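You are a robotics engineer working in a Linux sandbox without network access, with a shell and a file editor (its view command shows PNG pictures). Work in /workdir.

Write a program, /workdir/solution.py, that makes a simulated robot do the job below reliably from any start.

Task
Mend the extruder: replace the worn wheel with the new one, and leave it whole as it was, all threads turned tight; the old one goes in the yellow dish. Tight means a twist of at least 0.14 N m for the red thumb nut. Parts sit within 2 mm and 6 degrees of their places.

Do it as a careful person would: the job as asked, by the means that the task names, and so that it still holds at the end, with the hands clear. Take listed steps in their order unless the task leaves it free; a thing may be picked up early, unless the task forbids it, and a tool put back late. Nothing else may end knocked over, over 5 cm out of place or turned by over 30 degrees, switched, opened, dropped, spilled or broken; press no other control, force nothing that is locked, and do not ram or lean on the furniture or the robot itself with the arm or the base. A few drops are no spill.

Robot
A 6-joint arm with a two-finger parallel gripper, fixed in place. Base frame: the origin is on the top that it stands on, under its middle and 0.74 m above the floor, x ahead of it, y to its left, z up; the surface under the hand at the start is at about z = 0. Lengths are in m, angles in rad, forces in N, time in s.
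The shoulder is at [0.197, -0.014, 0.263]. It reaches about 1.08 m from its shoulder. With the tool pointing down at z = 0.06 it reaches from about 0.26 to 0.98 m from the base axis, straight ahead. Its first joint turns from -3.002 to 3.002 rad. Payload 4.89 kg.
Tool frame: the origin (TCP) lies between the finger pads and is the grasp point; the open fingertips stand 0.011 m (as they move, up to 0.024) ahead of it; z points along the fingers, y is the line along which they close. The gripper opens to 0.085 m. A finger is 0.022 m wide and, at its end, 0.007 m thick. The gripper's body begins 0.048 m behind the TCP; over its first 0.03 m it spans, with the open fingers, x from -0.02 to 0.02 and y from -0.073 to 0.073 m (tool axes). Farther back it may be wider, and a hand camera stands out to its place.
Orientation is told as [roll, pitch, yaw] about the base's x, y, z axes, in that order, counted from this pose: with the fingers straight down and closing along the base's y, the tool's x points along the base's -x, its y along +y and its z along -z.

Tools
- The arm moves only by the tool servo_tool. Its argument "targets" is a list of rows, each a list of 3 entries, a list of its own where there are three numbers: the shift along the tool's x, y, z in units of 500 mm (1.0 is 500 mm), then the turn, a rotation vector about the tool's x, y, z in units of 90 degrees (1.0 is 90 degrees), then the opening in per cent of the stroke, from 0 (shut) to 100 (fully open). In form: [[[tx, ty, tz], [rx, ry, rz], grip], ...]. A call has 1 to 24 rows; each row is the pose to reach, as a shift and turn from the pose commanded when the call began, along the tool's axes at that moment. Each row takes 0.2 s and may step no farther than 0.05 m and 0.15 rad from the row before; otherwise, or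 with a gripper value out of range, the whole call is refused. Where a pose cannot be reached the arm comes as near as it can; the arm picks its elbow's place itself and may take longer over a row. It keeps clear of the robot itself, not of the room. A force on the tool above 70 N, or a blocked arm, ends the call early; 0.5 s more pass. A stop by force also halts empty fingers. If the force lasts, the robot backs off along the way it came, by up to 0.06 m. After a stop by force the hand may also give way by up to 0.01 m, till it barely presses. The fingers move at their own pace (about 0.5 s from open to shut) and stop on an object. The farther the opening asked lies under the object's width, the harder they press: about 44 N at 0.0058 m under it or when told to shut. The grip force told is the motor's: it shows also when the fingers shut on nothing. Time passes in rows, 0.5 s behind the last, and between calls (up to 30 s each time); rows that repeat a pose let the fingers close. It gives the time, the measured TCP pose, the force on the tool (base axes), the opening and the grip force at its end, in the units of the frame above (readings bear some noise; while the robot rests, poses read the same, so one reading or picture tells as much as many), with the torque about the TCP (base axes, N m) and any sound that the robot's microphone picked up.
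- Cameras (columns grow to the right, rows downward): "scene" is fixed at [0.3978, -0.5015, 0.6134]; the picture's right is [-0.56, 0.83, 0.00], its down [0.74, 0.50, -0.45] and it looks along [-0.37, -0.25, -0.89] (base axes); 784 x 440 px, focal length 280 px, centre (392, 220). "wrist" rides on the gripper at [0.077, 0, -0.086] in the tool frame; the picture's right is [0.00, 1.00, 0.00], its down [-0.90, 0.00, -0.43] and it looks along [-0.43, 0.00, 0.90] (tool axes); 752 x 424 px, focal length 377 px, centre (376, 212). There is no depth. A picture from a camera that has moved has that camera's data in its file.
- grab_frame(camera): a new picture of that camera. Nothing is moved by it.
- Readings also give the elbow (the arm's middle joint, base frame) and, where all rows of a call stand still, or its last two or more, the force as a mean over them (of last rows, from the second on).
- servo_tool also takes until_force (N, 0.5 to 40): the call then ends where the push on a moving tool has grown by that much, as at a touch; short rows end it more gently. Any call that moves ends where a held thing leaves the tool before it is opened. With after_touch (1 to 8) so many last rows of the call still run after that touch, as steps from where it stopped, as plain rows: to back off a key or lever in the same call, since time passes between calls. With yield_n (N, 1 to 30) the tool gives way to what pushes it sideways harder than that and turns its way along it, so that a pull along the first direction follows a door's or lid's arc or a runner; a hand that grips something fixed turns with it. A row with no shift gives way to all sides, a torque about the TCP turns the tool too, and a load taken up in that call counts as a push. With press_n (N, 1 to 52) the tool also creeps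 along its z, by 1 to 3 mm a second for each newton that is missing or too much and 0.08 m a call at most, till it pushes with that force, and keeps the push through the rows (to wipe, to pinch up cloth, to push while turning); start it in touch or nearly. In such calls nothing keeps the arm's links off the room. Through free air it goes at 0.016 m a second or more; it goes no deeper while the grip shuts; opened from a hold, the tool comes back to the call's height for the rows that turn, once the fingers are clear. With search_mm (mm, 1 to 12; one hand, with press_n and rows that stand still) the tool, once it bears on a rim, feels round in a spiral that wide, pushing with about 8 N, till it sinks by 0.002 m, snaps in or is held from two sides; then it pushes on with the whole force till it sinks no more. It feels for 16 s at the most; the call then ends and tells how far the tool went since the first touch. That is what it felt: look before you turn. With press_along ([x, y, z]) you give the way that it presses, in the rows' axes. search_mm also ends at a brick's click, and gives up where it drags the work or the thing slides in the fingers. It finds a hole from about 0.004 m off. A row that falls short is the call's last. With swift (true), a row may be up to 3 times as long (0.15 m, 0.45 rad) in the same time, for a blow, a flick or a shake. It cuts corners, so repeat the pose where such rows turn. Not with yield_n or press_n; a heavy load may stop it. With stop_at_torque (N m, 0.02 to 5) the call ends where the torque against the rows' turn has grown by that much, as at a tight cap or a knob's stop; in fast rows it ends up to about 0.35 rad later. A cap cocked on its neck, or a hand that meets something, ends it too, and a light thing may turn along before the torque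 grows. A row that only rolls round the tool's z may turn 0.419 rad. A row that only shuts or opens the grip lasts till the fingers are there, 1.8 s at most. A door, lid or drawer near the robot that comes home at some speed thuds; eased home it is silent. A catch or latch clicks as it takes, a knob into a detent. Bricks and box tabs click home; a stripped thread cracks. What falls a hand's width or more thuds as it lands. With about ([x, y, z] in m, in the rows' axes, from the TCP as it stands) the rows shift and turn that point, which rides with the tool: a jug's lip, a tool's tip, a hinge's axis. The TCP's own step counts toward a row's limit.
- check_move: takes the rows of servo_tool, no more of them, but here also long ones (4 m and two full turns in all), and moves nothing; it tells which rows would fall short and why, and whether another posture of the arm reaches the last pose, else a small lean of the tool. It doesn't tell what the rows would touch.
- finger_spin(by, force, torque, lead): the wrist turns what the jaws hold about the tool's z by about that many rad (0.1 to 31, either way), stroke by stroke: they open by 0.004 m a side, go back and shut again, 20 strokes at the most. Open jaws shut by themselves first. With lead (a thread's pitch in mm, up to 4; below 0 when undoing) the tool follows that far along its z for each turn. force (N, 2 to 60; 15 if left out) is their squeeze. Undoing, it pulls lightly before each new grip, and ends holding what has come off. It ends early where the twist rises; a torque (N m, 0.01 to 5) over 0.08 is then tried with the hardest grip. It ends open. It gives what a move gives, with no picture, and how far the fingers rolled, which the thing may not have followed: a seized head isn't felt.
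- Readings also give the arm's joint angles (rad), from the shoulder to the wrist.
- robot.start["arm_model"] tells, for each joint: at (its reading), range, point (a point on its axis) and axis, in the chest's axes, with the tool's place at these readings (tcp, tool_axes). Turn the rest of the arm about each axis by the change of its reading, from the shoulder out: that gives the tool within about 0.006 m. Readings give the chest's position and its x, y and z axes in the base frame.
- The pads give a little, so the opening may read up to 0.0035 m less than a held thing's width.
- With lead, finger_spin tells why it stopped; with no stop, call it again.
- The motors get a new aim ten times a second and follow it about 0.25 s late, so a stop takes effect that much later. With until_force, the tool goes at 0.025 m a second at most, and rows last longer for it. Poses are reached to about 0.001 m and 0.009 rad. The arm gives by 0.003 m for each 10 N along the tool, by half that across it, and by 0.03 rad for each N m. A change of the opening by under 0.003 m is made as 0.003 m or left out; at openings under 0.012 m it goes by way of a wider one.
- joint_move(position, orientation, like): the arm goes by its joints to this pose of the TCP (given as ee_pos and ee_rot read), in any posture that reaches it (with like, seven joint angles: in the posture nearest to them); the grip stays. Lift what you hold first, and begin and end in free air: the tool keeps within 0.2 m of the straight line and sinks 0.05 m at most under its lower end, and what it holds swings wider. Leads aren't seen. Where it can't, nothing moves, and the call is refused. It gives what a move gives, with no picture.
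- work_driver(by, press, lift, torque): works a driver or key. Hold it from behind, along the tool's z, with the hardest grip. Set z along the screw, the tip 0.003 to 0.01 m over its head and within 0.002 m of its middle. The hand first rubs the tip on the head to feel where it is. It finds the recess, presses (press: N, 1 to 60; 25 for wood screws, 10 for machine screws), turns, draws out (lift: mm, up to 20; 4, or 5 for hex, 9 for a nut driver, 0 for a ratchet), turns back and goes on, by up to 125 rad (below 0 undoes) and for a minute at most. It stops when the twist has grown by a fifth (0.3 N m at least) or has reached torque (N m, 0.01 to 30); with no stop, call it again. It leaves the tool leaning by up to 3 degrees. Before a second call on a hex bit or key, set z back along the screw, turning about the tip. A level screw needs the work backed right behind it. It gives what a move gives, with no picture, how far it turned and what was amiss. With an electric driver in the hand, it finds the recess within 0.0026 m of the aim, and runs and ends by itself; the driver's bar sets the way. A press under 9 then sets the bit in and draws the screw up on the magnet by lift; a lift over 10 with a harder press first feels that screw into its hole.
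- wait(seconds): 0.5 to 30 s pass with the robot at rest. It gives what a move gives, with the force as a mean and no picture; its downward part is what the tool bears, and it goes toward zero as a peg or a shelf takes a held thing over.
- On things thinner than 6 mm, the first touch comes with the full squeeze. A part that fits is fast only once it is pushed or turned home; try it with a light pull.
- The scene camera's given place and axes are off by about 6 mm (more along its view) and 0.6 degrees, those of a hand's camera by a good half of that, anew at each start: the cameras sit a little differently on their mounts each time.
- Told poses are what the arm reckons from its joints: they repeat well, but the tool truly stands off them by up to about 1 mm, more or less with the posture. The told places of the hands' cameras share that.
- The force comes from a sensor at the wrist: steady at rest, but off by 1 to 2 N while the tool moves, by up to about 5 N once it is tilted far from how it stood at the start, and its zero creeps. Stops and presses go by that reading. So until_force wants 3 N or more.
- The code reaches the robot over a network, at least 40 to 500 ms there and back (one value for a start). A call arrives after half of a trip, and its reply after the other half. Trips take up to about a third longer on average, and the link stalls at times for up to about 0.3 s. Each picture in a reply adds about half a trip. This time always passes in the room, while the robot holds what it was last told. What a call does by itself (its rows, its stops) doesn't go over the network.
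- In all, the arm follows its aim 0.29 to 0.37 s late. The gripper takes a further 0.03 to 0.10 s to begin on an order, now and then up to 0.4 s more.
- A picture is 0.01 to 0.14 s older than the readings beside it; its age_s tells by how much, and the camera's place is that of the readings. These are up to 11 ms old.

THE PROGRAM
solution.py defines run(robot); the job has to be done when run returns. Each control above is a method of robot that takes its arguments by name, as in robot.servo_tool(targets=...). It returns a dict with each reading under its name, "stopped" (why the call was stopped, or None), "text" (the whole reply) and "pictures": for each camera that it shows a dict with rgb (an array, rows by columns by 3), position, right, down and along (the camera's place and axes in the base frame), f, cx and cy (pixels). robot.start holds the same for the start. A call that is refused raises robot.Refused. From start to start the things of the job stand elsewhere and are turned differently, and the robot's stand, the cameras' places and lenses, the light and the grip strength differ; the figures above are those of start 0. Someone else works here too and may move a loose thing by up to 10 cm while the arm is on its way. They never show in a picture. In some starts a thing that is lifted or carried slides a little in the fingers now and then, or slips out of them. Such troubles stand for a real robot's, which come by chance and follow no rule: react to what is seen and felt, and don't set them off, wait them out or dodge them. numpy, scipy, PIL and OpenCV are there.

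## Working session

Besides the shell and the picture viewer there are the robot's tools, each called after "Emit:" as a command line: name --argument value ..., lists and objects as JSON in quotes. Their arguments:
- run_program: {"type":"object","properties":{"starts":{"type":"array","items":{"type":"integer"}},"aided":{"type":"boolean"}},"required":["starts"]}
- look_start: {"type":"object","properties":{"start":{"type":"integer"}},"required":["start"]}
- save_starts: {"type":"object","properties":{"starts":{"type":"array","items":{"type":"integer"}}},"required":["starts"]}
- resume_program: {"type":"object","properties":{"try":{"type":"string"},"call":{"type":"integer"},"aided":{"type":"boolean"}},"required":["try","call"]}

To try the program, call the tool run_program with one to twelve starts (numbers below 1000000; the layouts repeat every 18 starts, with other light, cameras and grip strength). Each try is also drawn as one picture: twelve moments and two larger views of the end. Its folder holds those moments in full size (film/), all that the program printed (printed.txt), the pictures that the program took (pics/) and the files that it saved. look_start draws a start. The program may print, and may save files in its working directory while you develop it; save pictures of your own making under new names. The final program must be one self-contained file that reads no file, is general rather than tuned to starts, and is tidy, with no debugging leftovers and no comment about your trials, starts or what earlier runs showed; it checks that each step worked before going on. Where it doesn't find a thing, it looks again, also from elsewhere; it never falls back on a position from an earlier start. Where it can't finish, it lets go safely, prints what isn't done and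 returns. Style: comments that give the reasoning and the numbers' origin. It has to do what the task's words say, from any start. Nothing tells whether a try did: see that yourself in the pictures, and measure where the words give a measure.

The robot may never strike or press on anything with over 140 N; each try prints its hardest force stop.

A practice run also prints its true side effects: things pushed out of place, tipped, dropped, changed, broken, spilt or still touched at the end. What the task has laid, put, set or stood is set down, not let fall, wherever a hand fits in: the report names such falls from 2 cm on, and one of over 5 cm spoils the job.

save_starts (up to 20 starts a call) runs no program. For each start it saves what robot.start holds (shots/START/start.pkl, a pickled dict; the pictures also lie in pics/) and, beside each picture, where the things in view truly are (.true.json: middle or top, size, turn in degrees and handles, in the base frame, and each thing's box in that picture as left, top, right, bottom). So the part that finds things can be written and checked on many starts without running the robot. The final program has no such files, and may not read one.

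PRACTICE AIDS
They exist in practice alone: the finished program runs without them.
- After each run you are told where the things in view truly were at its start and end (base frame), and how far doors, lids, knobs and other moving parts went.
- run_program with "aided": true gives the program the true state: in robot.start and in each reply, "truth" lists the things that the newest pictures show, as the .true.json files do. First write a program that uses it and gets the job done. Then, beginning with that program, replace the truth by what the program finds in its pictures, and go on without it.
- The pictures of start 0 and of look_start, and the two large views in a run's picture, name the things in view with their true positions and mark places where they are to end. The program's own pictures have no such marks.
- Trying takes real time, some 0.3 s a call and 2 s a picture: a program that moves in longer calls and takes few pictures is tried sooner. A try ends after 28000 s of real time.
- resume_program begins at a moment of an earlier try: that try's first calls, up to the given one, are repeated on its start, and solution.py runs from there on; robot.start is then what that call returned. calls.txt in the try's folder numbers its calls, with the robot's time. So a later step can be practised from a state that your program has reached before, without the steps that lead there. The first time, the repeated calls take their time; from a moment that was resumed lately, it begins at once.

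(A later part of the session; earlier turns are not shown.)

```bash
cd /workdir; ls runs/015_start2 | head; grep -n "^> \|^<!" runs/015_start2/log.txt; cat > dev/lg.sh <<'E'
#!/bin/bash
# lg.sh RUN FROM TO : the log without plain moves and rejected fits
sed -n "$2,$3p" /workdir/runs/$1/log.txt | grep -v "servo  t .* w [0-9.]* *$" | grep -v "fit .* m 0\.[0-4]" | sed 's/stopped in row \([0-9]*\): the force on the tool changed by as much as was asked; the commanded pose now lies on the row.s line, as far along as the tool got/TOUCH/; s/STOP: //; s/ 0\.0000\]/]/g' | cut -c1-${4:-230}
E
chmod +x dev/lg.sh; dev/lg.sh 015_start2 1 60
```

```text
calls.txt
film
film.png
log.txt
pics
printed.txt
solution.py
state.pk
1:> find_extruder
28:> calibrate (V14, V16, V18)
54:> take_off_nut 1 False
81:> take_off_nut -1 False
106:> take_off_cover False
143:> scrap_worn_wheel False
182:> fit_new_wheel False
271:> fit_cover False
324:> fit_nut -1 False
368:<! fit_nut Setback('the thumb nut slid in the fingers')
370:> fit_nut -1 True
426:<! fit_nut Setback('the thumb nut slid in the fingers')
428:> fit_nut -1 True
483:<! fit_nut Setback('the thumb nut slid in the fingers')
485:> fit_nut -1 True
554:<! fit_nut Setback('the thumb nut is not down on the cover')
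556:> fit_nut -1 True
590:<! fit_nut Setback('the thumb nut is not down on the cover')
592:> fit_nut -1 True
628:> fit_nut 1 False
683:<! fit_nut Setback('the thumb nut is not down on the cover')
685:> fit_nut 1 True
719:> stand_clear
> find_extruder
 #2 look w wheel [0.464, 0.163, 0.017] y-125.0 t0; r cover [0.523, 0.099, 0.087] y45.0 t0; umb nut [0.496, 0.072, 0.098] y45.0 t0; umb nut [0.55, 0.126, 0.098] y45.0 t0; n wheel [0.523, 0.099, 0.073] y45.0 t0
 #3 look w wheel [0.464, 0.163, 0.017] y-125.0 t0; r cover [0.523, 0.099, 0.087] y45.0 t0; umb nut [0.496, 0.072, 0.098] y45.0 t0; umb nut [0.55, 0.126, 0.098] y45.0 t0
 #6 look w wheel [0.464, 0.163, 0.017] y-125.0 t0; r cover [0.523, 0.099, 0.087] y45.0 t0; umb nut [0.496, 0.072, 0.098] y45.0 t0; umb nut [0.55, 0.126, 0.098] y45.0 t0; ow dish [0.612, 0.223, 0.02] y45.0 t0
 #8 look w wheel [0.464, 0.163, 0.017] y-125.0 t0; r cover [0.523, 0.099, 0.087] y45.0 t0; umb nut [0.496, 0.072, 0.098] y45.0 t0; umb nut [0.55, 0.126, 0.098] y45.0 t0; ow dish [0.612, 0.223, 0.02] y45.0 t0
   fit dark [0.5238 0.0977 0.0090 0.7910] m 0.6201 from [0.5221 0.0988 0.0090]
 #11 look w wheel [0.464, 0.163, 0.017] y-125.0 t0; r cover [0.523, 0.099, 0.087] y45.0 t0; umb nut [0.496, 0.072, 0.098] y45.0 t0; umb nut [0.55, 0.126, 0.098] y45.0 t0; ow dish [0.612, 0.223, 0.02] y45.0 t0
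   fit dark [0.5249 0.1013 0.0090 0.7872] m 0.8217 from [0.5246 0.0994 0.0090]
 #14 look w wheel [0.464, 0.163, 0.017] y-125.0 t0; r cover [0.523, 0.099, 0.087] y45.0 t0; umb nut [0.496, 0.072, 0.098] y45.0 t0; umb nut [0.55, 0.126, 0.098] y45.0 t0; ow dish [0.612, 0.223, 0.02] y45.0 t0
 #16 look w wheel [0.464, 0.163, 0.017] y-125.0 t0; r cover [0.523, 0.099, 0.087] y45.0 t0; umb nut [0.496, 0.072, 0.098] y45.0 t0; umb nut [0.55, 0.126, 0.098] y45.0 t0; ow dish [0.612, 0.223, 0.02] y45.0 t0
 #18 look w wheel [0.464, 0.163, 0.017] y-125.0 t0; r cover [0.523, 0.099, 0.087] y45.0 t0; umb nut [0.496, 0.072, 0.098] y45.0 t0; umb nut [0.55, 0.126, 0.098] y45.0 t0; ow dish [0.612, 0.223, 0.02] y45.0 t0
 > fit_mount (V14, V16, V18) (14, 7, 4, 2.5000)
 < fit_mount ([0.5239 0.0991 0.0090 0.7853], [-0.0014 -0.0023 -0.0017 0.0108 -0.0013 -0.0001], 0.7405)
< find_extruder (V14, V16, V18)
> calibrate (V14, V16, V18)
 #20 servo {'until_force': 4} t 34.3000 (0.5237, 0.0993, 0.1289) (0.0030, 0.0000, 2.3560) F (0.3000, 0.1000, 0.5000) T (-0.0200, 0.0500, 0.0000) w 0.0000 
 #21 servo {'until_force': 4} t 38.0000 (0.5241, 0.0993, 0.1160) (-0.0040, -0.0050, 2.3560) F (-0.3000, -0.1000, 0.5000) T (0.0100, -0.0400, 0.0000) w 0.0000 
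 #23 look w wheel [0.464, 0.163, 0.017] y-125.0 t0; r cover [0.523, 0.099, 0.087] y45.0 t0; umb nut [0.496, 0.072, 0.098] y45.0 t0; umb nut [0.55, 0.126, 0.098] y45.0 t0; ow dish [0.612, 0.223, 0.02] y45.0 t0
 #25 look w wheel [0.464, 0.163, 0.017] y-125.0 t0; r cover [0.523, 0.099, 0.087] y45.0 t0; umb nut [0.496, 0.072, 0.098] y45.0 t0; umb nut [0.55, 0.126, 0.098] y45.0 t0; ow dish [0.612, 0.223, 0.02] y45.0 t0
 #27 look w wheel [0.464, 0.163, 0.017] y-125.0 t0; r cover [0.523, 0.099, 0.087] y45.0 t0; umb nut [0.496, 0.072, 0.098] y45.0 t0; umb nut [0.55, 0.126, 0.098] y45.0 t0; ow dish [0.612, 0.223, 0.02] y45.0 t0
 > fit_mount (V23, V25, V27, V14, V16, V18) (12, 6, 3, 2.5000)
 < fit_mount ([0.5238 0.0991 0.0088 0.7304], [0.0033 0.0000 -0.0010 0.0032 0.0238 -0.0492], 0.7748)
 > spot new wheel (V-1, V-1, V-1)
 < spot None
 > spot dish (V-1, V-1, V-1)
    fit yellow [0.6213 0.2207 0.0102 0.7297] m 0.6818 from [0.6225 0.2198 0.0188]
 < spot [0.6213 0.2207 0.0102 0.7297]
  extruder [0.5238 0.0991 0.0088 0.7304] facing 1
> take_off_nut 1 False
 > free_spot thumb nut
  #30 look w wheel [0.464, 0.163, 0.017] y-125.0 t0; r cover [0.523, 0.099, 0.087] y45.0 t0; umb nut [0.496, 0.072, 0.098] y45.0 t0; umb nut [0.55, 0.126, 0.098] y45.0 t0; ow dish [0.612, 0.223, 0.02] y45.0 t0
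 < free_spot [0.6681 0.1479 0.0153 -0.8404]
 > grasp thumb nut [0.5521 0.1245 0.0983 0.7304] 0.7304
```

```bash
cd /workdir; sed -i 's/ look .*$/ look/' /dev/null; cat > dev/lg.sh <<'E'
#!/bin/bash
# lg.sh RUN FROM TO [WIDTH] [t]: the log without plain moves and rejected fits; t keeps the truth
if [ "$5" = t ]; then K='s/zzzz//'; else K='/ look /d'; fi
sed -n "$2,$3p" /workdir/runs/$1/log.txt | grep -v "servo  t .* w [0-9.]* *$" | grep -v "fit .* m 0\.[0-3]" | sed "$K" | sed 's/stopped in row \([0-9]*\): the force on the tool changed by as much as was asked; the commanded pose now lies on the row.s line, as far along as the tool got/TOUCH/; s/STOP: //; s/ 0\.0000\]/]/g; s/\(\.[0-9][0-9]*[1-9]\|\.[0-9]\)0*\([,) ]\)/\1\2/g' | cut -c1-${4:-230}
E
grep -n "^> \|^<!" runs/015_start6/log.txt | tr '\n' ' '; dev/lg.sh 015_start6 25 420 190
```

```text
1:> find_extruder 29:> calibrate (V13, V15, V17) 55:> take_off_nut 1 False 78:> take_off_nut -1 False 100:> take_off_cover False 134:> scrap_worn_wheel False 175:> fit_new_wheel False 236:> fit_cover False 292:> fit_nut -1 False 347:> fit_nut 1 False 396:> stand_clear  > fit_mount (V13, V15, V17) (14, 7, 4, 2.5)
 < fit_mount ([0.2502 -0.4903 0.009 -1.5730], [0.0022 -0.0052 -0.0011 0.0193 0.0046 0.0027], 0.6458)
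< find_extruder (V13, V15, V17)
> calibrate (V13, V15, V17)
 #19 servo {'until_force': 4} t 30.5 (0.2503, -0.4909, 0.1285) (0.002, -0.002, -0.007) F (0.0, -0.2, 0.2) T (0.02, -0.01, 0.02) w 0.0 
 #20 servo {'until_force': 4} t 34.3 (0.2503, -0.4907, 0.1158) (0.002, -0.002, -0.007) F (0.1, -0.2, 0.9) T (0.02, -0.01, 0.01) w 0.0 
 > fit_mount (V22, V24, V26, V13, V15, V17) (12, 6, 3, 2.5)
 < fit_mount ([0.2504 -0.4901 0.0086 -1.5735], [0.0026 0.0006 -0.0015 0.0008 0.0055 0.0023], 0.6762)
 > spot new wheel (V-1, V-1, V-1)
    fit brass [0.319 -0.3168 0.0158 -1.5735] m 1.0 from [0.3188 -0.3163 0.0166]
    fit brass [0.2803 -0.6454 0.019 -1.5735] m 0.4067 from [0.2839 -0.6522 0.0166]
 < spot [0.319 -0.3168 0.0158 -1.5735]
 > spot dish (V-1, V-1, V-1)
    fit yellow [0.305 -0.61 0.0101 -1.4749] m 0.6306 from [0.306 -0.6103 0.0186]
 < spot [0.305 -0.61 0.0101 -1.4749]
  extruder [0.2504 -0.4901 0.0086 -1.5735] facing 1
> take_off_nut 1 False
 > free_spot thumb nut
 < free_spot [0.3307 -0.3803 0.0151 -1.5735]
 > grasp thumb nut [0.2503 -0.5281 0.0981 -1.5735] -1.5735
  #33 servo {'until_force': 5} t 61.3 (0.2502, -0.5279, 0.119) (-0.002, -0.005, -1.574) F (-0.2, 0.1, 0.5) T (0.0, -0.03, 0.01) w 0.0341 
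 < grasp Hold[0.0 0.0 -0.0210] lean 0.000
 #35 finge {'force': 40, 'by': -31, 'lead': -0.8} t 131.2 (0.2507, -0.5279, 0.1213) (0.0, -0.008, 1.216) F (0.2, -0.1, -0.1) T (0.02, 0.0, 0.0) w 0.0328 fingers rolled: -15.359
 #36 finge {'force': 40, 'by': -31, 'lead': -0.8} t 193.9 (0.2513, -0.5287, 0.1229) (0.017, -0.01, 1.209) F (0.1, -0.6, 0.3) T (0.08, -0.01, 0.02) w 0.0328 fingers rolled: -12.566
 #37 finge {'force': 40, 'by': -31, 'lead': -0.8} t 256.5 (0.251, -0.5289, 0.1291) (0.009, -0.007, 1.202) F (0.4, 0.0, -0.2) T (0.0, 0.04, 0.0) w 0.0221 fingers rolled: -12.566
 > put_down Hold[0.0 0.0 -0.0205] lean 0.0 [0.3307 -0.3803 0.0151 -1.5735]
  #41 servo {'until_force': 4} t 268.2 (0.3312, -0.3809, 0.0365) (0.0, 0.0, -1.576) F (0.0, -0.6, 0.6) T (0.09, -0.01, 0.02) w 0.0221 
> take_off_nut -1 False
 > free_spot thumb nut
 < free_spot [0.2408 -0.3301 0.0151 -1.5735]
 > grasp thumb nut [0.2505 -0.4521 0.0981 -1.5735] -1.5735
  #49 servo {'until_force': 5} t 283.6 (0.2504, -0.4525, 0.1184) (-0.005, 0.0, -1.578) F (0.5, -0.2, 0.1) T (0.03, 0.05, 0.01) w 0.0341 
 < grasp Hold[-0.0002 0.0 -0.0203] lean 0.000
 #51 finge {'force': 40, 'by': -31, 'lead': -0.8} t 353.4 (0.2507, -0.4508, 0.1199) (0.005, -0.014, 1.215) F (-0.2, -0.3, 0.2) T (0.06, -0.05, 0.0) w 0.0328 fingers rolled: -15.359
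 #52 finge {'force': 40, 'by': -31, 'lead': -0.8} t 417.2 (0.2506, -0.4514, 0.1214) (0.012, -0.007, 1.208) F (-0.3, -0.3, -0.9) T (0.02, -0.06, 0.0) w 0.0328 fingers rolled: -12.566
 #53 finge {'force': 40, 'by': -31, 'lead': -0.8} t 479.5 (0.2506, -0.4516, 0.1275) (0.016, -0.007, 1.202) F (-0.2, 0.5, -1.0) T (-0.07, -0.05, -0.01) w 0.0221 fingers rolled: -12.566
 > put_down Hold[0.0 0.0 -0.0205] lean 0.0 [0.2408 -0.3301 0.0151 -1.5735]
  #57 servo {'until_force': 4} t 491.3 (0.2409, -0.3301, 0.0347) (-0.002, 0.002, -1.571) F (0.1, -0.7, 0.8) T (0.11, 0.01, 0.01) w 0.0221 
> take_off_cover False
 > free_spot cover
 < free_spot [0.2597 -0.7202 0.0131 -0.0027]
 > inspect True
    fit orange [0.2502 -0.4894 0.0086 -1.5691] m 0.5444 from [0.2504 -0.4901 0.0086]
 < inspect (V63, V65)
   extruder [0.2502 -0.4894 0.0086 -1.5691] facing 1
 > rests_at cover [0.2504 -0.4901 0.0871 -1.5735] (V63, V65) 0.0200
    fit dark [0.2502 -0.4894 0.0868 -1.5685 -0.0055] m 0.8098 from [0.2504 -0.4901 0.0871]
    fit dark [0.2502 -0.4894 0.0868 -1.5685 -0.0056] m 0.81 from [0.2504 -0.4901 0.0911]
    fit dark [0.2498 -0.4919 0.0914 -1.5573 0.1452] m 0.4177 from [0.2504 -0.4901 0.0951]
    fit dark [0.2498 -0.4921 0.0924 -1.5545 0.1436] m 0.4077 from [0.2504 -0.4901 0.0991]
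 < rests_at [0.2502 -0.4894 0.0868 -1.5685 -0.0056]
 > grasp cover [0.2502 -0.4894 0.0868 -1.5685 -0.0056] -1.5691
  #68 servo {'until_force': 5} t 510.1 (0.2501, -0.4897, 0.1058) (0.002, -0.002, -1.566) F (0.0, -0.1, 0.6) T (0.01, -0.02, 0.01) w 0.0585 
 < grasp Hold[-0.0004 0.0 -0.0191] lean 0.000
 > put_down Hold[-0.0004 0.0 -0.0191] lean 0.0 [0.2597 -0.7202 0.0131 -0.0027]
  #73 servo {'until_force': 4} t 522.3 (0.2604, -0.7203, 0.0319) (0.002, -0.002, -0.001) F (-0.2, -1.1, 0.8) T (0.12, 0.02, 0.05) w 0.046 
> scrap_worn_wheel False
 > find dish dish
  > spot dish (V77, V79) [0.305 -0.61 0.0101 -1.4749]
     fit yellow [0.3047 -0.6074 0.0186 -1.4783] m 0.8156 from [0.306 -0.6083 0.0186]
  < spot [0.3047 -0.6074 0.0186 -1.4783]
 < find ([0.3047 -0.6074 0.0186 -1.4783], (V77, V79))
 > inspect False
    fit orange [0.2503 -0.4894 0.0086 -1.5724] m 0.8487 from [0.2502 -0.4894 0.0086]
 < inspect (V81, V83)
   extruder [0.2503 -0.4894 0.0086 -1.5724] facing 1
 > rests_at worn wheel [0.2502 -0.4894 0.0726 -1.5691] (V81, V83) 0.0040
    fit dark [0.2504 -0.4894 0.073 -1.5691] m 0.7615 from [0.2502 -0.4894 0.0726]
    fit dark [0.2504 -0.4894 0.073 -1.5691] m 0.7555 from [0.2502 -0.4894 0.0766]
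 < rests_at [0.2504 -0.4894 0.073 -1.5691]
 > grasp worn wheel [0.2503 -0.4894 0.0726 -1.5724] -1.5724 0.0070
  #90 servo {'until_force': 5} t 550.1 (0.2506, -0.4823, 0.0917) (-0.002, 0.004, -1.573) F (0.3, -0.4, 0.1) T (0.05, 0.02, 0.01) w 0.0304 
 < grasp Hold[0.0072 -0.0 -0.0190] lean 0.000
 > put_down Hold[0.0072 -0.0 -0.0190] lean 0.0 [0.3047 -0.6074 0.0206 -1.5724]
  #95 servo {'until_force': 4} t 560.1 (0.3049, -0.6006, 0.0399) (0.0, -0.002, -1.574) F (0.0, -0.7, 0.7) T (0.05, -0.05, 0.02) w 0.0179 
> fit_new_wheel False
 > inspect False
    fit orange [0.2505 -0.4893 0.0086 -1.5717] m 0.8638 from [0.2503 -0.4894 0.0086]
 < inspect (V99, V101)
   extruder [0.2505 -0.4893 0.0086 -1.5717] facing 1
 > pick_up new wheel new wheel 0.0070
  > find new wheel new wheel
   > spot new wheel (V103, V105) [0.319 -0.3168 0.0158 -1.5735]
      fit brass [0.3181 -0.3169 0.017 -1.5735] m 0.9697 from [0.3188 -0.3163 0.0166]
      fit brass [0.3175 -0.3232 0.0004 -1.5735] m 0.433 from [0.3108 -0.3243 0.0166]
   < spot [0.3181 -0.3169 0.017 -1.5735]
  < find ([0.3181 -0.3169 0.017 -1.5735], (V103, V105))
  > grip_yaw new wheel [0.3181 -0.3169 0.017 -1.5735] (V103, V105) 0.0070
  < grip_yaw -1.5717
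  > grasp new wheel [0.3181 -0.3169 0.017 -1.5735] -1.5717 0.0070
   #109 servo {'until_force': 5} t 582.2 (0.3181, -0.3101, 0.0361) (0.0, -0.002, -1.572) F (-0.8, -0.2, 0.7) T (0.04, -0.14, 0.01) w 0.0299 
  < grasp Hold[0.0069 -0.0 -0.0192] lean 0.000
  > in_hand Hold[0.0069 -0.0 -0.0192] lean 0.000
  < in_hand ([0.0068 0.0005 -0.0192], 0.0047, 0.803)
 < pick_up Hold[0.0068 0.0005 -0.0192] lean 0.005
 > thread_on Hold[0.0068 0.0005 -0.0192] lean 0.005 [0.2505 -0.4893 0.0726 -1.5717] 0.025 12
  > in_hand Hold[0.0068 0.0005 -0.0192] lean 0.005
  < in_hand ([0.0065 0.0001 -0.0192], 0.0167, 0.6943)
  #117 servo {'until_force': 12} t 596.8 (0.2501, -0.4825, 0.0965) (0.002, -0.002, -1.573) F (0.1, -0.4, -0.6) T (0.09, -0.02, 0.0) w 0.0179 
  #118 servo {'until_force': 12} t 599.1 (0.2501, -0.4826, 0.092) (0.0, -0.004, -1.573) F (-0.4, 1.6, 5.6) T (0.07, -0.06, 0.01) w 0.0179 
 < thread_on 0.0002
 > inspect False
    fit orange [0.2503 -0.4894 0.0086 -1.5717] m 0.8344 from [0.2505 -0.4893 0.0086]
 < inspect (V122, V124)
   extruder [0.2503 -0.4894 0.0086 -1.5717] facing 1
 > rests_at new wheel [0.2505 -0.4893 0.0726 -1.5717] (V122, V124)
    fit brass [0.2503 -0.4901 0.0727 -1.5717] m 0.636 from [0.2505 -0.4893 0.0726]
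 < rests_at [0.2503 -0.4901 0.0727 -1.5717]
> fit_cover False
 > pick_up cover cover
  > find cover cover
   > spot cover (V126, V128) [0.2597 -0.7202 0.0131 -0.0027]
      fit dark [0.26 -0.7202 0.0133 -0.0049] m 1.0 from [0.2577 -0.7221 0.0131]
      fit dark [0.2801 -0.7203 0.0133 -0.0045] m 0.5459 from [0.2857 -0.7222 0.0131]
   < spot [0.26 -0.7202 0.0133 -0.0049]
  < find ([0.26 -0.7202 0.0133 -0.0049], (V126, V128))
  > grip_yaw cover [0.26 -0.7202 0.0133 -0.0049] (V126, V128) 0.0000
  < grip_yaw -0.0049
  > grasp cover [0.26 -0.7202 0.0133 -0.0049] -0.0049 0.0000
   #135 servo {'until_force': 5} t 626.7 (0.2602, -0.7201, 0.032) (0.0, 0.002, -0.005) F (-0.5, 0.1, -0.6) T (0.01, -0.1, 0.01) w 0.0585 
  < grasp Hold[-0.0002 -0.0 -0.0188] lean 0.000
  > in_hand Hold[-0.0002 -0.0 -0.0188] lean 0.000
  < in_hand ([-0.0002 -0.0001 -0.0188], -0.0038, 0.985)
 < pick_up Hold[-0.0002 -0.0001 -0.0188] lean -0.004
 > thread_on Hold[-0.0002 -0.0001 -0.0188] lean -0.004 [0.2503 -0.4894 0.0871 -1.5717] 0.02 12
  > in_hand Hold[-0.0002 -0.0001 -0.0188] lean -0.004
  < in_hand ([-0.0004 0.0003 -0.0188], -0.0002, 0.9067)
  #143 servo {'until_force': 12} t 642.8 (0.2503, -0.49, 0.1063) (0.002, -0.003, -1.574) F (-0.2, -0.2, -0.1) T (0.07, -0.06, 0.01) w 0.046 
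  #144 servo {'until_force': 12} t 644.1 (0.2501, -0.4899, 0.1061) (0.002, 0.0, -1.576) F (1.2, -1.2, 5.2) T (0.19, 0.03, -0.02) w 0.046 
 < thread_on 0.0002
 > inspect True
    fit orange [0.2502 -0.4895 0.0086 -1.5735] m 0.52 from [0.2503 -0.4894 0.0086]
 < inspect (V148, V150)
   extruder [0.2502 -0.4895 0.0086 -1.5735] facing 1
 > rests_at cover [0.2503 -0.4894 0.0871 -1.5717] (V148, V150)
    fit dark [0.2503 -0.4895 0.0869 -1.5745 -0.0015] m 0.7587 from [0.2503 -0.4894 0.0871]
 < rests_at [0.2503 -0.4895 0.0869 -1.5745 -0.0015]
> fit_nut -1 False
 > pick_up thumb nut (thumb nut, -1)
  > find thumb nut (thumb nut, -1)
   > spot thumb nut (V152, V154) [0.2408 -0.3301 0.0151 -1.5735]
      fit red [0.241 -0.3306 0.0143 -1.5735] m 0.9459 from [0.2408 -0.3301 0.0151]
      fit red [0.3316 -0.3818 0.0144 -1.5735] m 0.8182 from [0.3327 -0.3823 0.0151]
      fit red [0.3395 -0.3931 -0.0042 -1.5735] m 0.548 from [0.3386 -0.3944 0.0151]
   < spot [0.241 -0.3306 0.0143 -1.5735]
  < find ([0.241 -0.3306 0.0143 -1.5735], (V152, V154))
  > grip_yaw thumb nut [0.241 -0.3306 0.0143 -1.5735] (V152, V154) 0.0000
  < grip_yaw -1.5735
  > grasp thumb nut [0.241 -0.3306 0.0143 -1.5735] -1.5735 0.0000
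   #159 servo {'until_force': 5} t 670.4 (0.2408, -0.3305, 0.0352) (-0.002, -0.002, -1.576) F (-0.4, 0.6, -0.1) T (-0.07, -0.1, 0.01) w 0.0343 
  < grasp Hold[0.0001 0.0 -0.0208] lean 0.000
  > in_hand Hold[0.0001 0.0 -0.0208] lean 0.000
  < in_hand ([0.0009 0.0004 -0.0208], 0.0049, 0.924)
 < pick_up Hold[0.0009 0.0004 -0.0208] lean 0.005
 > thread_on Hold[0.0009 0.0004 -0.0208] lean 0.005 [0.2504 -0.4515 0.1031 -1.5735] 0.006 6
  > in_hand Hold[0.0009 0.0004 -0.0208] lean 0.005
  < in_hand ([0.0007 -0.0001 -0.0208], -0.0148, 0.8829)
  #169 servo {'until_force': 6} t 684.1 (0.2508, -0.4514, 0.1229) (-0.002, 0.0, -1.571) F (1.9, -1.8, 2.2) T (0.1, 0.11, -0.01) w 0.0216 
 < thread_on -0.0010
 #170 finge {'force': 40, 'by': 31, 'lead': 0.8, 'torque': 0.25} t 749.4 (0.25, -0.452, 0.1202) (-0.007, -0.003, 2.269) F (-0.2, -0.4, -0.1) T (0.07, -0.05, 0.0) w 0.0325 fingers rolled: 18.
 #171 finge {'force': 40, 'by': 31, 'lead': 0.8, 'torque': 0.25} t 813.1 (0.2499, -0.4511, 0.1178) (0.0, 0.007, 2.272) F (-0.9, -0.1, 0.0) T (0.04, -0.15, -0.01) w 0.0325 fingers rolled: 15.
 #172 finge {'force': 40, 'by': 31, 'lead': 0.8, 'torque': 0.25} t 850.0 (0.25, -0.4514, 0.117) (0.005, -0.002, -1.398) F (-0.5, 0.4, 0.0) T (-0.04, -0.1, 0.0) w 0.0317 fingers rolled: 4.573
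 > inspect True
    fit orange [0.2505 -0.4898 0.0086 -1.5709] m 0.4907 from [0.2502 -0.4895 0.0086]
 < inspect (V176, V178)
   extruder [0.2505 -0.4898 0.0086 -1.5709] facing 1
 > rests_at thumb nut [0.2504 -0.4515 0.0981 -1.5735] (V176, V178)
    fit red [0.2504 -0.452 0.0982 -1.5735] m 0.903 from [0.2504 -0.4515 0.0981]
 < rests_at [0.2504 -0.452 0.0982 -1.5735]
> fit_nut 1 False
 > pick_up thumb nut (thumb nut, 1)
  > find thumb nut (thumb nut, 1)
   > spot thumb nut (V180, V182) [0.3307 -0.3803 0.0151 -1.5735]
      fit red [0.3316 -0.3812 0.0144 -1.5735] m 0.8243 from [0.3327 -0.3823 0.0151]
   < spot [0.3316 -0.3812 0.0144 -1.5735]
  < find ([0.3316 -0.3812 0.0144 -1.5735], (V180, V182))
  > grip_yaw thumb nut [0.3316 -0.3812 0.0144 -1.5735] (V180, V182) 0.0000
  < grip_yaw -1.5709
  > grasp thumb nut [0.3316 -0.3812 0.0144 -1.5735] -1.5709 0.0000
   #185 servo {'until_force': 5} t 869.4 (0.3318, -0.3811, 0.0352) (-0.007, -0.002, -1.569) F (-0.7, 0.1, 0.2) T (0.0, -0.11, 0.02) w 0.0341 
  < grasp Hold[0.0001 -0.0 -0.0207] lean 0.000
  > in_hand Hold[0.0001 -0.0 -0.0207] lean 0.000
  < in_hand ([0.0007 0.0001 -0.0207], 0.0115, 0.9907)
 < pick_up Hold[0.0007 0.0001 -0.0207] lean 0.012
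 > thread_on Hold[0.0007 0.0001 -0.0207] lean 0.012 [0.2505 -0.5278 0.1031 -1.5709] 0.006 6
  > in_hand Hold[0.0007 0.0001 -0.0207] lean 0.012
  < in_hand ([0.0004 0.0004 -0.0207], 0.0135, 0.8889)
  #193 servo {'until_force': 6} t 881.3 (0.2505, -0.5275, 0.123) (-0.002, 0.001, -1.571) F (1.4, 0.3, 2.6) T (0.03, 0.02, -0.01) w 0.0221 
 < thread_on -0.0008
 #194 finge {'force': 40, 'by': 31, 'lead': 0.8, 'torque': 0.25} t 946.8 (0.2504, -0.5274, 0.1196) (0.005, -0.009, 2.27) F (-0.4, 0.6, 0.1) T (-0.08, -0.09, 0.01) w 0.0328 fingers rolled: 18
 #195 finge {'force': 40, 'by': 31, 'lead': 0.8, 'torque': 0.25} t 1011.3 (0.2507, -0.5279, 0.1161) (-0.002, -0.012, 2.102) F (-0.3, -0.2, -0.1) T (0.04, -0.08, -0.01) w 0.0335 fingers rolle
 #196 finge {'force': 40, 'by': 31, 'lead': 0.8, 'torque': 0.25} t 1047.4 (0.2506, -0.529, 0.1159) (0.002, 0.004, -0.948) F (0.1, 0.0, -0.3) T (0.01, 0.01, 0.0) w 0.0325 fingers rolled: 3.91
 > inspect True
    fit orange [0.25 -0.4905 0.0086 -1.5640] m 0.5025 from [0.2505 -0.4898 0.0086]
 < inspect (V200, V202)
   extruder [0.25 -0.4905 0.0086 -1.5640] facing 1
 > rests_at thumb nut [0.2505 -0.5278 0.0981 -1.5709] (V200, V202)
    fit red [0.2501 -0.5289 0.0979 -1.5709] m 0.9828 from [0.2505 -0.5278 0.0981]
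 < rests_at [0.2501 -0.5289 0.0979 -1.5709]
> stand_clearsed: couldn't edit /dev/null: not a regular file
```

```bash
cd /workdir && cat build.sh && cat src/p1_model.py && cat src/p2_vision.py
```

```text
#!/bin/bash
cd /workdir; cat src/p*.py > solution.py
if [ "$1" != final ]; then cat dev/tail.py >> solution.py; [ -n "$1" ] && cat "$1" >> solution.py; fi
python3 -m py_compile solution.py && wc -l solution.py
"""Mend the extruder: nuts and cover off, worn wheel into the dish, new wheel on, cover and nuts back.

Everything is found in pictures by fitting the outlines of simple solids to edges. Each step is checked
by touch or by sight, and is tried again from what is seen if a part slips or has been moved.
Lengths are in m, angles in rad. A pose is (x, y, z, yaw, pitch) of a thing's middle in the base frame.
"""
import itertools
from dataclasses import dataclass

import cv2
import numpy as np
from scipy import ndimage
from scipy.optimize import least_squares
from scipy.spatial.transform import Rotation

UP = np.array([0.0, 0.0, 1.0])
QUARTER = np.pi / 2


class Setback(Exception):
    """A step went wrong in a way that a fresh look and another try may mend."""


class Unfinished(Exception):
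    """The job cannot go on."""


def wrap(angle):
    return (angle + np.pi) % (2 * np.pi) - np.pi


def turn(yaw, pitch=0.0):
    cy, sy, cp, sp = np.cos(yaw), np.sin(yaw), np.cos(pitch), np.sin(pitch)
    return np.array([[cy * cp, -sy, cy * sp], [sy * cp, cy, sy * sp], [-sp, 0.0, cp]])


def posed(points, pose):
    return np.asarray(points) @ turn(pose[3], pose[4]).T + pose[:3]


def box(low, high):
    return np.array(list(itertools.product(*zip(low, high))), float)


def prism(length, width, radius, low, high):
    """Corners of an upright prism on a rounded rectangle; a cylinder if the radius fills it."""
    angle = (np.arange(32) + 0.5) * np.pi / 16
    way = np.c_[np.cos(angle), np.sin(angle)]
    rim = np.sign(way) * [length / 2 - radius, width / 2 - radius] + radius * way
    return np.vstack([np.c_[rim, np.full(len(rim), z)] for z in (low, high)])


def cylinder(radius, low, high):
    return prism(2 * radius, 2 * radius, radius, low, high)


# ---------------------------------------------------------------- the things and their measures

@dataclass(frozen=True, eq=False)
class Part:
    name: str
    colour: str           # the picture map in which it stands out
    length: float
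    width: float          # across the jaws
    height: float
    solid: np.ndarray     # what makes its outline, about its middle
    bite: float = 0.0     # how far below its top the fingertips reach: all but 2 to 3 mm of its height

    @property
    def round(self):
        return self.length == self.width


# Sizes as the parts measure in calibrated pictures. Only the upper 10 mm of a nut are knurled;
# the narrow boss under them does not show in its outline.
NUT = Part('thumb nut', 'red', 0.022, 0.022, 0.013, cylinder(0.0107, -0.0033, 0.0065), 0.010)
NEW_WHEEL = Part('new wheel', 'brass', 0.018, 0.018, 0.016, cylinder(0.0089, -0.0073, 0.008), 0.013)
WORN_WHEEL = Part('worn wheel', 'dark', 0.018, 0.018, 0.016, NEW_WHEEL.solid, 0.013)
COVER = Part('cover', 'dark', 0.100, 0.046, 0.009, box((-0.0499, -0.0229, -0.0045), (0.0499, 0.0229, 0.0045)), 0.007)
DISH = Part('dish', 'yellow', 0.090, 0.076, 0.020, prism(0.090, 0.076, 0.008, -0.010, 0.010))
BORE_RADIUS = 0.0027

# The extruder's frame: origin on the jig's plate under the shaft, x along the studs, away from the robot.
STUD_X = 0.038
THREAD_PITCH = 0.8                  # mm, M5
WHEEL_SEAT, SHAFT_TOP = 0.056, 0.081
COVER_SEAT, NUT_SEAT, STUD_TOP = 0.074, 0.083, 0.094
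THREAD_START = 0.088                # a loose nut sinks this far over the stud's plain tip
EXTRUDER_TOP = NUT_SEAT + NUT.height
DECK = box((-0.0497, -0.0228, 0.0462), (0.0497, 0.0228, 0.0553))    # the orange plate
FITTING = np.array([0.011, 0.032, 0.0634])      # blue caps, on both sides, at the filament guides' end
FOOT_HALF, HEAD_HALF = (0.064, 0.049), (0.052, 0.036)   # the nest, and all that stands above it
PLATE_HALF, PLATE_SHIFT, PLATE_THICKNESS = (0.30, 0.12), 0.015, 0.009
DISH_FLOOR = 0.004
# The filament guides stand 5.5 mm from the shaft's cross line; pads of 22 mm pass them when set back by 7 mm.
WHEEL_AHEAD = 0.007

# The task asks for 0.14 N m; the margin covers the sensor's noise and the drag of the fingers.
TIGHT, TIGHTEN_TO = 0.14, 0.25

# Heights of the TCP over the plate: carried parts clear the nuts by 14 mm at CARRY, the camera sees
# a hand's reach around at CLOSE and the whole plate at WIDE. SEARCH (base frame) is above all table things.
CARRY, CLOSE, WIDE, SEARCH = 0.137, 0.150, 0.300, 0.42
TRIES = 6


def fingertip(opening):
    """How far the fingertips stand below the TCP; they swing on an arc from 24 mm (shut) to 11 mm (open)."""
    return float(np.interp(opening, [0, 0.022, 0.034, 0.046, 0.060, 0.085], [0.0242, 0.024, 0.0231, 0.0215, 0.0187, 0.011]))


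def finger_boxes(opening):
    """Pads, their backs, knuckles and links as (low, high) corners: x away from the camera, z up, from the TCP."""
    inner, tip = opening / 2, -fingertip(opening)
    side = [(0.011, inner, inner + 0.0075, 0.0, 0.038), (0.0075, inner, inner + 0.0155, 0.006, 0.038),
            (0.014, inner, inner + 0.018, 0.036, 0.070), (0.014, inner, inner + 0.038, 0.042, 0.070),
            (0.020, inner, min(inner + 0.055, 0.073), 0.055, 0.070)]
    return [((-half, s * near, tip + low), (half, s * far, tip + high)) for half, near, far, low, high in side for s in (-1, 1)]


# The gripper's body as the robot's description gives it, and the camera's housing around its given place.
BODY_BOXES = [((-0.020, -0.073, 0.048), (0.020, 0.073, 0.078)), ((-0.105, -0.045, 0.065), (0.040, 0.045, 0.110))]


# ---------------------------------------------------------------- pictures

# Middle and half width of each colour's hue, in degrees. Hue stays put under shade and glare.
HUES = {'red': (-1, 9), 'orange': (19, 8), 'brass': (37, 11), 'yellow': (51, 15), 'blue': (215, 25)}


class Camera:
    """A pinhole camera at its told pose, corrected by its mount's error (shift and turn in its own axes)."""

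    def __init__(self, picture, mount):
        told = np.array([picture['right'], picture['down'], picture['along']], float)
        self.position = np.array(picture['position']) + mount[:3] @ told
        self.axes = Rotation.from_rotvec(mount[3:]).as_matrix() @ told
        self.f, self.centre = picture['f'], np.array([picture['cx'], picture['cy']]) - 0.5

    def project(self, points):
        local = (points - self.position) @ self.axes.T
        return self.centre + self.f * local[..., :2] / np.maximum(local[..., 2:], 1e-3)

    def ray(self, pixel):
        return np.r_[(pixel - self.centre) / self.f, 1.0] @ self.axes


def sample(image, pixels, outside=0):
    """The image between its pixels, at a list or a table of places."""
    table = np.clip(pixels, -9, 9999).astype(np.float32).reshape(len(pixels), -1, 2)
    values = cv2.remap(image, table[..., 0], table[..., 1], cv2.INTER_LINEAR, borderValue=outside)
    return values.reshape(pixels.shape[:-1] + image.shape[2:])


class View:
    """A picture with its camera, its colour maps and the region that the fingers hide."""

    def __init__(self, picture, mount, fingers=()):
        self.picture, self.camera, self.maps = picture, Camera(picture, mount), {}
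        self.rgb = cv2.GaussianBlur(np.asarray(picture['rgb'], np.float32) / 255, (0, 0), 0.7)
        self.hidden = self.mask(fingers)
        self.hidden[:3] = self.hidden[-3:] = self.hidden[:, :3] = self.hidden[:, -3:] = 1

    def mask(self, solids):
        mask = np.zeros(self.rgb.shape[:2], np.uint8)
        for solid in solids:
            corners = np.round(self.camera.project(solid)).clip(-9999, 9999).astype(np.int32)
            cv2.fillConvexPoly(mask, cv2.convexHull(corners), 1)
        return mask

    def map(self, colour):
        """Higher where a pixel has that colour. 'dark' and 'steel' are logarithms, so only their steps count."""
        if colour not in self.maps:
            hue, saturation, value = cv2.split(cv2.cvtColor(self.rgb, cv2.COLOR_RGB2HSV))
            # The 0.04 keeps the grain of nearly black pixels from counting as colour or contrast.
            vivid = np.clip((saturation * value / (value + 0.04) - 0.2) / 0.25, 0, 1)
            if colour in HUES:
                middle, half = HUES[colour]
                self.maps[colour] = vivid * np.clip((half - np.abs((hue - middle + 180) % 360 - 180)) / 4 + 0.5, 0, 1)
            else:
                self.maps[colour] = {'vivid': vivid, 'dark': -np.log(value + 0.04),
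                                     'steel': np.log(self.rgb.min(axis=2) + 0.04)}[colour]
        return self.maps[colour]

    def share(self, colour, solid):
        """The mean of a colour map over what shows of a solid."""
        inside = (self.mask([solid]) > self.hidden)
        return float(self.map(colour)[inside].mean()) if inside.any() else 0.0

    def blobs(self, colour, z, smallest, largest):
        """Places of the patches of a colour that would have a diameter in that range at the height z."""
        mask = cv2.morphologyEx((self.map(colour) > 0.4).astype(np.uint8), cv2.MORPH_CLOSE, np.ones((3, 3), np.uint8))
        places = []
        for contour in cv2.findContours(mask, cv2.RETR_EXTERNAL, cv2.CHAIN_APPROX_NONE)[0]:
            hull = cv2.convexHull(contour)
            moments = cv2.moments(hull)
            if moments['m00'] < 4:
                continue
            ray = self.camera.ray(np.array([moments['m10'], moments['m01']]) / moments['m00'])
            depth = (z - self.camera.position[2]) / min(ray[2], -1e-3)
            area = (moments['m00'] + cv2.arcLength(hull, True) / 2) / np.linalg.norm(ray)
            if smallest < 2 * np.sqrt(area / np.pi) * depth / self.camera.f < largest:
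                places.append(self.camera.position + depth * ray)
        return places


def trace(view, camera, solid, colour, reach):
    """Look for a convex solid's edge within `reach` pixels of its outline.

    Returns points of the outline (as blends of the solid's corners), their outward normals, the edge
    found along each normal, and how clear it is, from 0 to 1. The colour map tells which edge is the
    solid's own; the steepest change of the picture tells exactly where it lies.
    """
    corners = camera.project(solid)
    first = cv2.convexHull(corners.astype(np.float32), returnPoints=False)[:, 0]
    second = np.roll(first, -1)
    sides = corners[second] - corners[first]
    lengths = np.linalg.norm(sides, axis=1) + 1e-9
    ends = np.cumsum(lengths)
    along = np.linspace(0, ends[-1], int(np.clip(ends[-1] / 3, 24, 160)), endpoint=False)
    side, rows = np.searchsorted(ends, along, side='right'), np.arange(len(along))
    rest = (ends[side] - along) / lengths[side]
    blend = np.zeros((len(along), len(solid)))
    blend[rows, first[side]] = rest
    blend[rows, second[side]] += 1 - rest
    points = camera.project(blend @ solid)
    normals = sides[side][:, ::-1] * [1, -1] / lengths[side, None]

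    # Samples lie half a pixel apart: the map's drop is taken over 4 pixels, the slope over one.
    steps = np.arange(-reach - 2, reach + 2.1, 0.5)
    lines = points[:, None] + normals[:, None] * steps[:, None]
    member, rgb, steps = sample(view.map(colour), lines), sample(view.rgb, lines), steps[4:-4]
    drop = np.clip(member[:, :-8] - member[:, 8:], 0, 0.6)
    slope = np.linalg.norm(rgb[:, 5:-3] - rgb[:, 3:-5], axis=2)
    level = 2 * np.linalg.norm(rgb, axis=2).mean(axis=1, keepdims=True) + 0.1
    score = drop * slope / level * (1 - 0.5 * (steps / reach) ** 2)
    best = score.argmax(axis=1).clip(1, len(steps) - 2)
    before, peak, after = (slope[rows, best + k] for k in (-1, 0, 1))
    between = np.clip((after - before) / (2 * np.maximum(2 * peak - before - after, 1e-6)), -1, 1)
    edges = points + normals * (steps[best] + 0.5 * between)[:, None]
    clear = np.clip(score[rows, best] / 0.015, 0, 1) * (drop[rows, best] > 0.12)
    seen = (sample(view.hidden, points, 1) | sample(view.hidden, edges, 1)) == 0
    return blend[seen], normals[seen], edges[seen], clear[seen]


def fit(scene, guess, spread, reaches=(8, 4, 2.5)):
    """Adjust values till the outlines of scene(values), a list of (view, camera, solid, colour), lie on edges.

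    `spread` is how far each value may be off; 0 holds it. Returns the values and, for each solid,
    the share of its visible outline that lies on a clear edge (nan where it is out of sight).
    """
    guess, spread = np.array(guess, float), np.array(spread, float)
    scale = np.diag(spread)[spread > 0]
    change = np.zeros(len(scale))

    def misses(trial):
        return [((camera.project(blend @ solid) - edges) * normals).sum(axis=1)
                for (_, camera, solid, _), (blend, normals, edges, _) in zip(scene(guess + trial @ scale), traces)]

    for reach in reaches:
        traces = [trace(*item, reach) for item in scene(guess + change @ scale)]
        weight = np.sqrt(np.concatenate([clear for *_, clear in traces]))
        change = least_squares(lambda trial: np.r_[np.concatenate(misses(trial)) * weight, trial / 2],
                               change, loss='cauchy', f_scale=reach / 4, max_nfev=15).x
    matches = [np.mean((np.abs(miss) < 1.3) * clear) if len(miss) > 8 else np.nan
               for miss, (*_, clear) in zip(misses(change), traces)]
    return guess + change @ scale, np.array(matches)


def mean_match(matches):
    seen = matches[~np.isnan(matches)]
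    return float(seen.mean()) if len(seen) else 0.0


def fit_solids(views, solids, pose, spread, reaches=(8, 4, 2.5)):
    """The pose of a rigid group of (solid, colour) in these views, and how well it matches."""
    pose, matches = fit(lambda p: [(view, view.camera, posed(solid, p), colour) for view in views for solid, colour in solids],
                        pose, spread, reaches)
    return pose, mean_match(matches)


ASSEMBLED = ([(NUT.solid + [end * STUD_X, 0, NUT_SEAT + NUT.height / 2], 'red') for end in (-1, 1)]
             + [(COVER.solid + (COVER_SEAT + COVER.height / 2) * UP, 'dark')])


def nut_pairs(view):
    """Poses of the extruder that pairs of red patches, a stud spacing apart, would stand for."""
    level = PLATE_THICKNESS + NUT_SEAT + NUT.height / 2
    for a, b in itertools.combinations(view.blobs('red', level, 0.012, 0.036), 2):
        middle, gap = (a + b) / 2, b - a
        if abs(np.linalg.norm(gap) - 2 * STUD_X) < 0.012:
            gap *= np.sign(gap[:2] @ middle[:2])
            yield np.array([middle[0], middle[1], PLATE_THICKNESS, np.arctan2(gap[1], gap[0]), 0.0])


class Bench:
    """The jig and the table around it, seen from above on a grid in the extruder's frame."""

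    CELL = 0.002
    X, Y = np.meshgrid(np.arange(-0.44, 0.44, CELL), np.arange(-0.28, 0.28, CELL), indexing='ij')

    def __init__(self, pose, facing):
        self.pose = pose
        self.past_edge = np.maximum(np.abs(self.X) - PLATE_HALF[0], np.abs(self.Y - facing * PLATE_SHIFT) - PLATE_HALF[1])
        self.extruder = posed(np.vstack([box((-x, -y, low), (x, y, high)) for (x, y), low, high in
                                         ((FOOT_HALF, 0, 0.012), (HEAD_HALF, 0.045, EXTRUDER_TOP))]), pose)

    def within(self, half):
        return (np.abs(self.X) < half[0]) & (np.abs(self.Y) < half[1])

    def cells(self, points):
        local = (points - self.pose[:3]) @ turn(self.pose[3])
        index = np.round((local[..., :2] - [self.X[0, 0], self.Y[0, 0]]) / self.CELL).astype(int)
        return tuple(np.moveaxis(index.clip(0, np.array(self.X.shape) - 1), -1, 0))

    def points(self, height):
        return posed(np.dstack([self.X, self.Y, np.full(self.X.shape, height)]), self.pose)

    def flatten(self, view, image, height):
        """An image laid on the level plane at that height, and where the view shows that plane."""
        pixels = view.camera.project(self.points(height))
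        hidden = view.hidden | view.mask([self.extruder] if height < WHEEL_SEAT else [])
        return sample(image, pixels), sample(hidden, pixels, 1) == 0

    def likely_poses(self, part, views, level, region, count=6):
        """Where in the region a patch of the part's shape and colour stands out most from its surroundings."""
        height = level + part.height / 2
        yaws = [0.0] if part.round else np.arange(12) * np.pi / 12
        x, y = np.meshgrid(*[np.arange(-38, 39) * self.CELL] * 2, indexing='ij')
        total, seen_by = np.zeros((2, len(yaws)) + self.X.shape)
        for view in views:
            image, seen = self.flatten(view, view.map(part.colour), height)
            layers = np.dstack([image * seen, seen]).astype(np.float32)
            for k, yaw in enumerate(yaws):
                u, v = x * np.cos(yaw) + y * np.sin(yaw), y * np.cos(yaw) - x * np.sin(yaw)
                out = np.hypot(x, y) - part.width / 2 if part.round else np.maximum(abs(u) - part.length / 2, abs(v) - part.width / 2)
                # The ring keeps 5 mm off, since a slanting view draws a part out by about half its height.
                core, ring = (cv2.filter2D(layers, -1, kernel / kernel.sum(), borderType=cv2.BORDER_CONSTANT)
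                              for kernel in (out < -0.001, (out > 0.005) & (out < 0.011)))
                enough = (core[..., 1] > 0.6) & (ring[..., 1] > 0.35)
                step = core[..., 0] / np.maximum(core[..., 1], 0.1) - ring[..., 0] / np.maximum(ring[..., 1], 0.1)
                total[k] += enough * np.tanh(step)
                seen_by[k] += enough
        score, poses = total / (seen_by + 0.2) * region, []
        while len(poses) < count and score.max() > 0.15:
            k, i, j = np.unravel_index(score.argmax(), score.shape)
            poses.append(np.r_[posed([self.X[i, j], self.Y[i, j], height], self.pose), self.pose[3] + yaws[k], 0.0])
            score[:, np.hypot(self.X - self.X[i, j], self.Y - self.Y[i, j]) < 0.6 * part.width] = 0
        return poses

    def heights(self, views, ignore=None):
        """How high things may stand on each cell. Only what some view shows as plain and pale is bare."""
        bare = np.zeros(self.X.shape, bool)
        for view in views:
            # Shadows here are soft, so a band-pass tells the edges of things from them.
            dark = view.map('dark')
            busy = np.abs(cv2.GaussianBlur(dark, (0, 0), 1) - cv2.GaussianBlur(dark, (0, 0), 2.5)) > 0.035
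            plain = ~ndimage.binary_dilation(busy, np.ones((3, 3))) & (view.map('vivid') < 0.6) & (dark < np.median(dark) + 1.3)
            flat, seen = self.flatten(view, plain.astype(np.uint8), 0.0)
            bare |= seen & (flat > 0)
        # An enclosed plain patch no larger than the dish is the top of something, or glare on it.
        labels = ndimage.label(bare)[0]
        bare &= np.bincount(labels.ravel())[labels] * self.CELL ** 2 > DISH.length * DISH.width
        # Loose things on the plate are lower than 30 mm; beside it a leaflet may rise at about 55 degrees.
        heights = np.where(bare, 0.0, np.maximum(0.030, 1.4 * self.past_edge))
        if ignore is not None:
            heights[ignore] = 0.0
        heights[self.within(FOOT_HALF)] = 0.030
        heights[self.within(HEAD_HALF)] = EXTRUDER_TOP
        return heights

    def room(self, heights, boxes, places, yaws):
        """For each yaw and place (all at one height), the gap between these boxes and what stands as high as they."""
        gaps = np.full((len(yaws), len(places)), 1.0)
        for low, high in boxes:
            clear = heights < max(places[0][2] - self.pose[2] + low[2] - 0.004, 0.001)
            distance = (ndimage.distance_transform_edt(clear) - ndimage.distance_transform_edt(~clear)) * self.CELL
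            x, y = (np.linspace(a, b, int(abs(b - a) / 0.008) + 2) for a, b in zip(low[:2], high[:2]))
            underside = np.array(list(itertools.product(x, y, [0.0])))
            for k, yaw in enumerate(yaws):
                gaps[k] = np.minimum(gaps[k], distance[self.cells(places[:, None] + underside @ turn(yaw).T)].min(axis=1))
        return gaps
```

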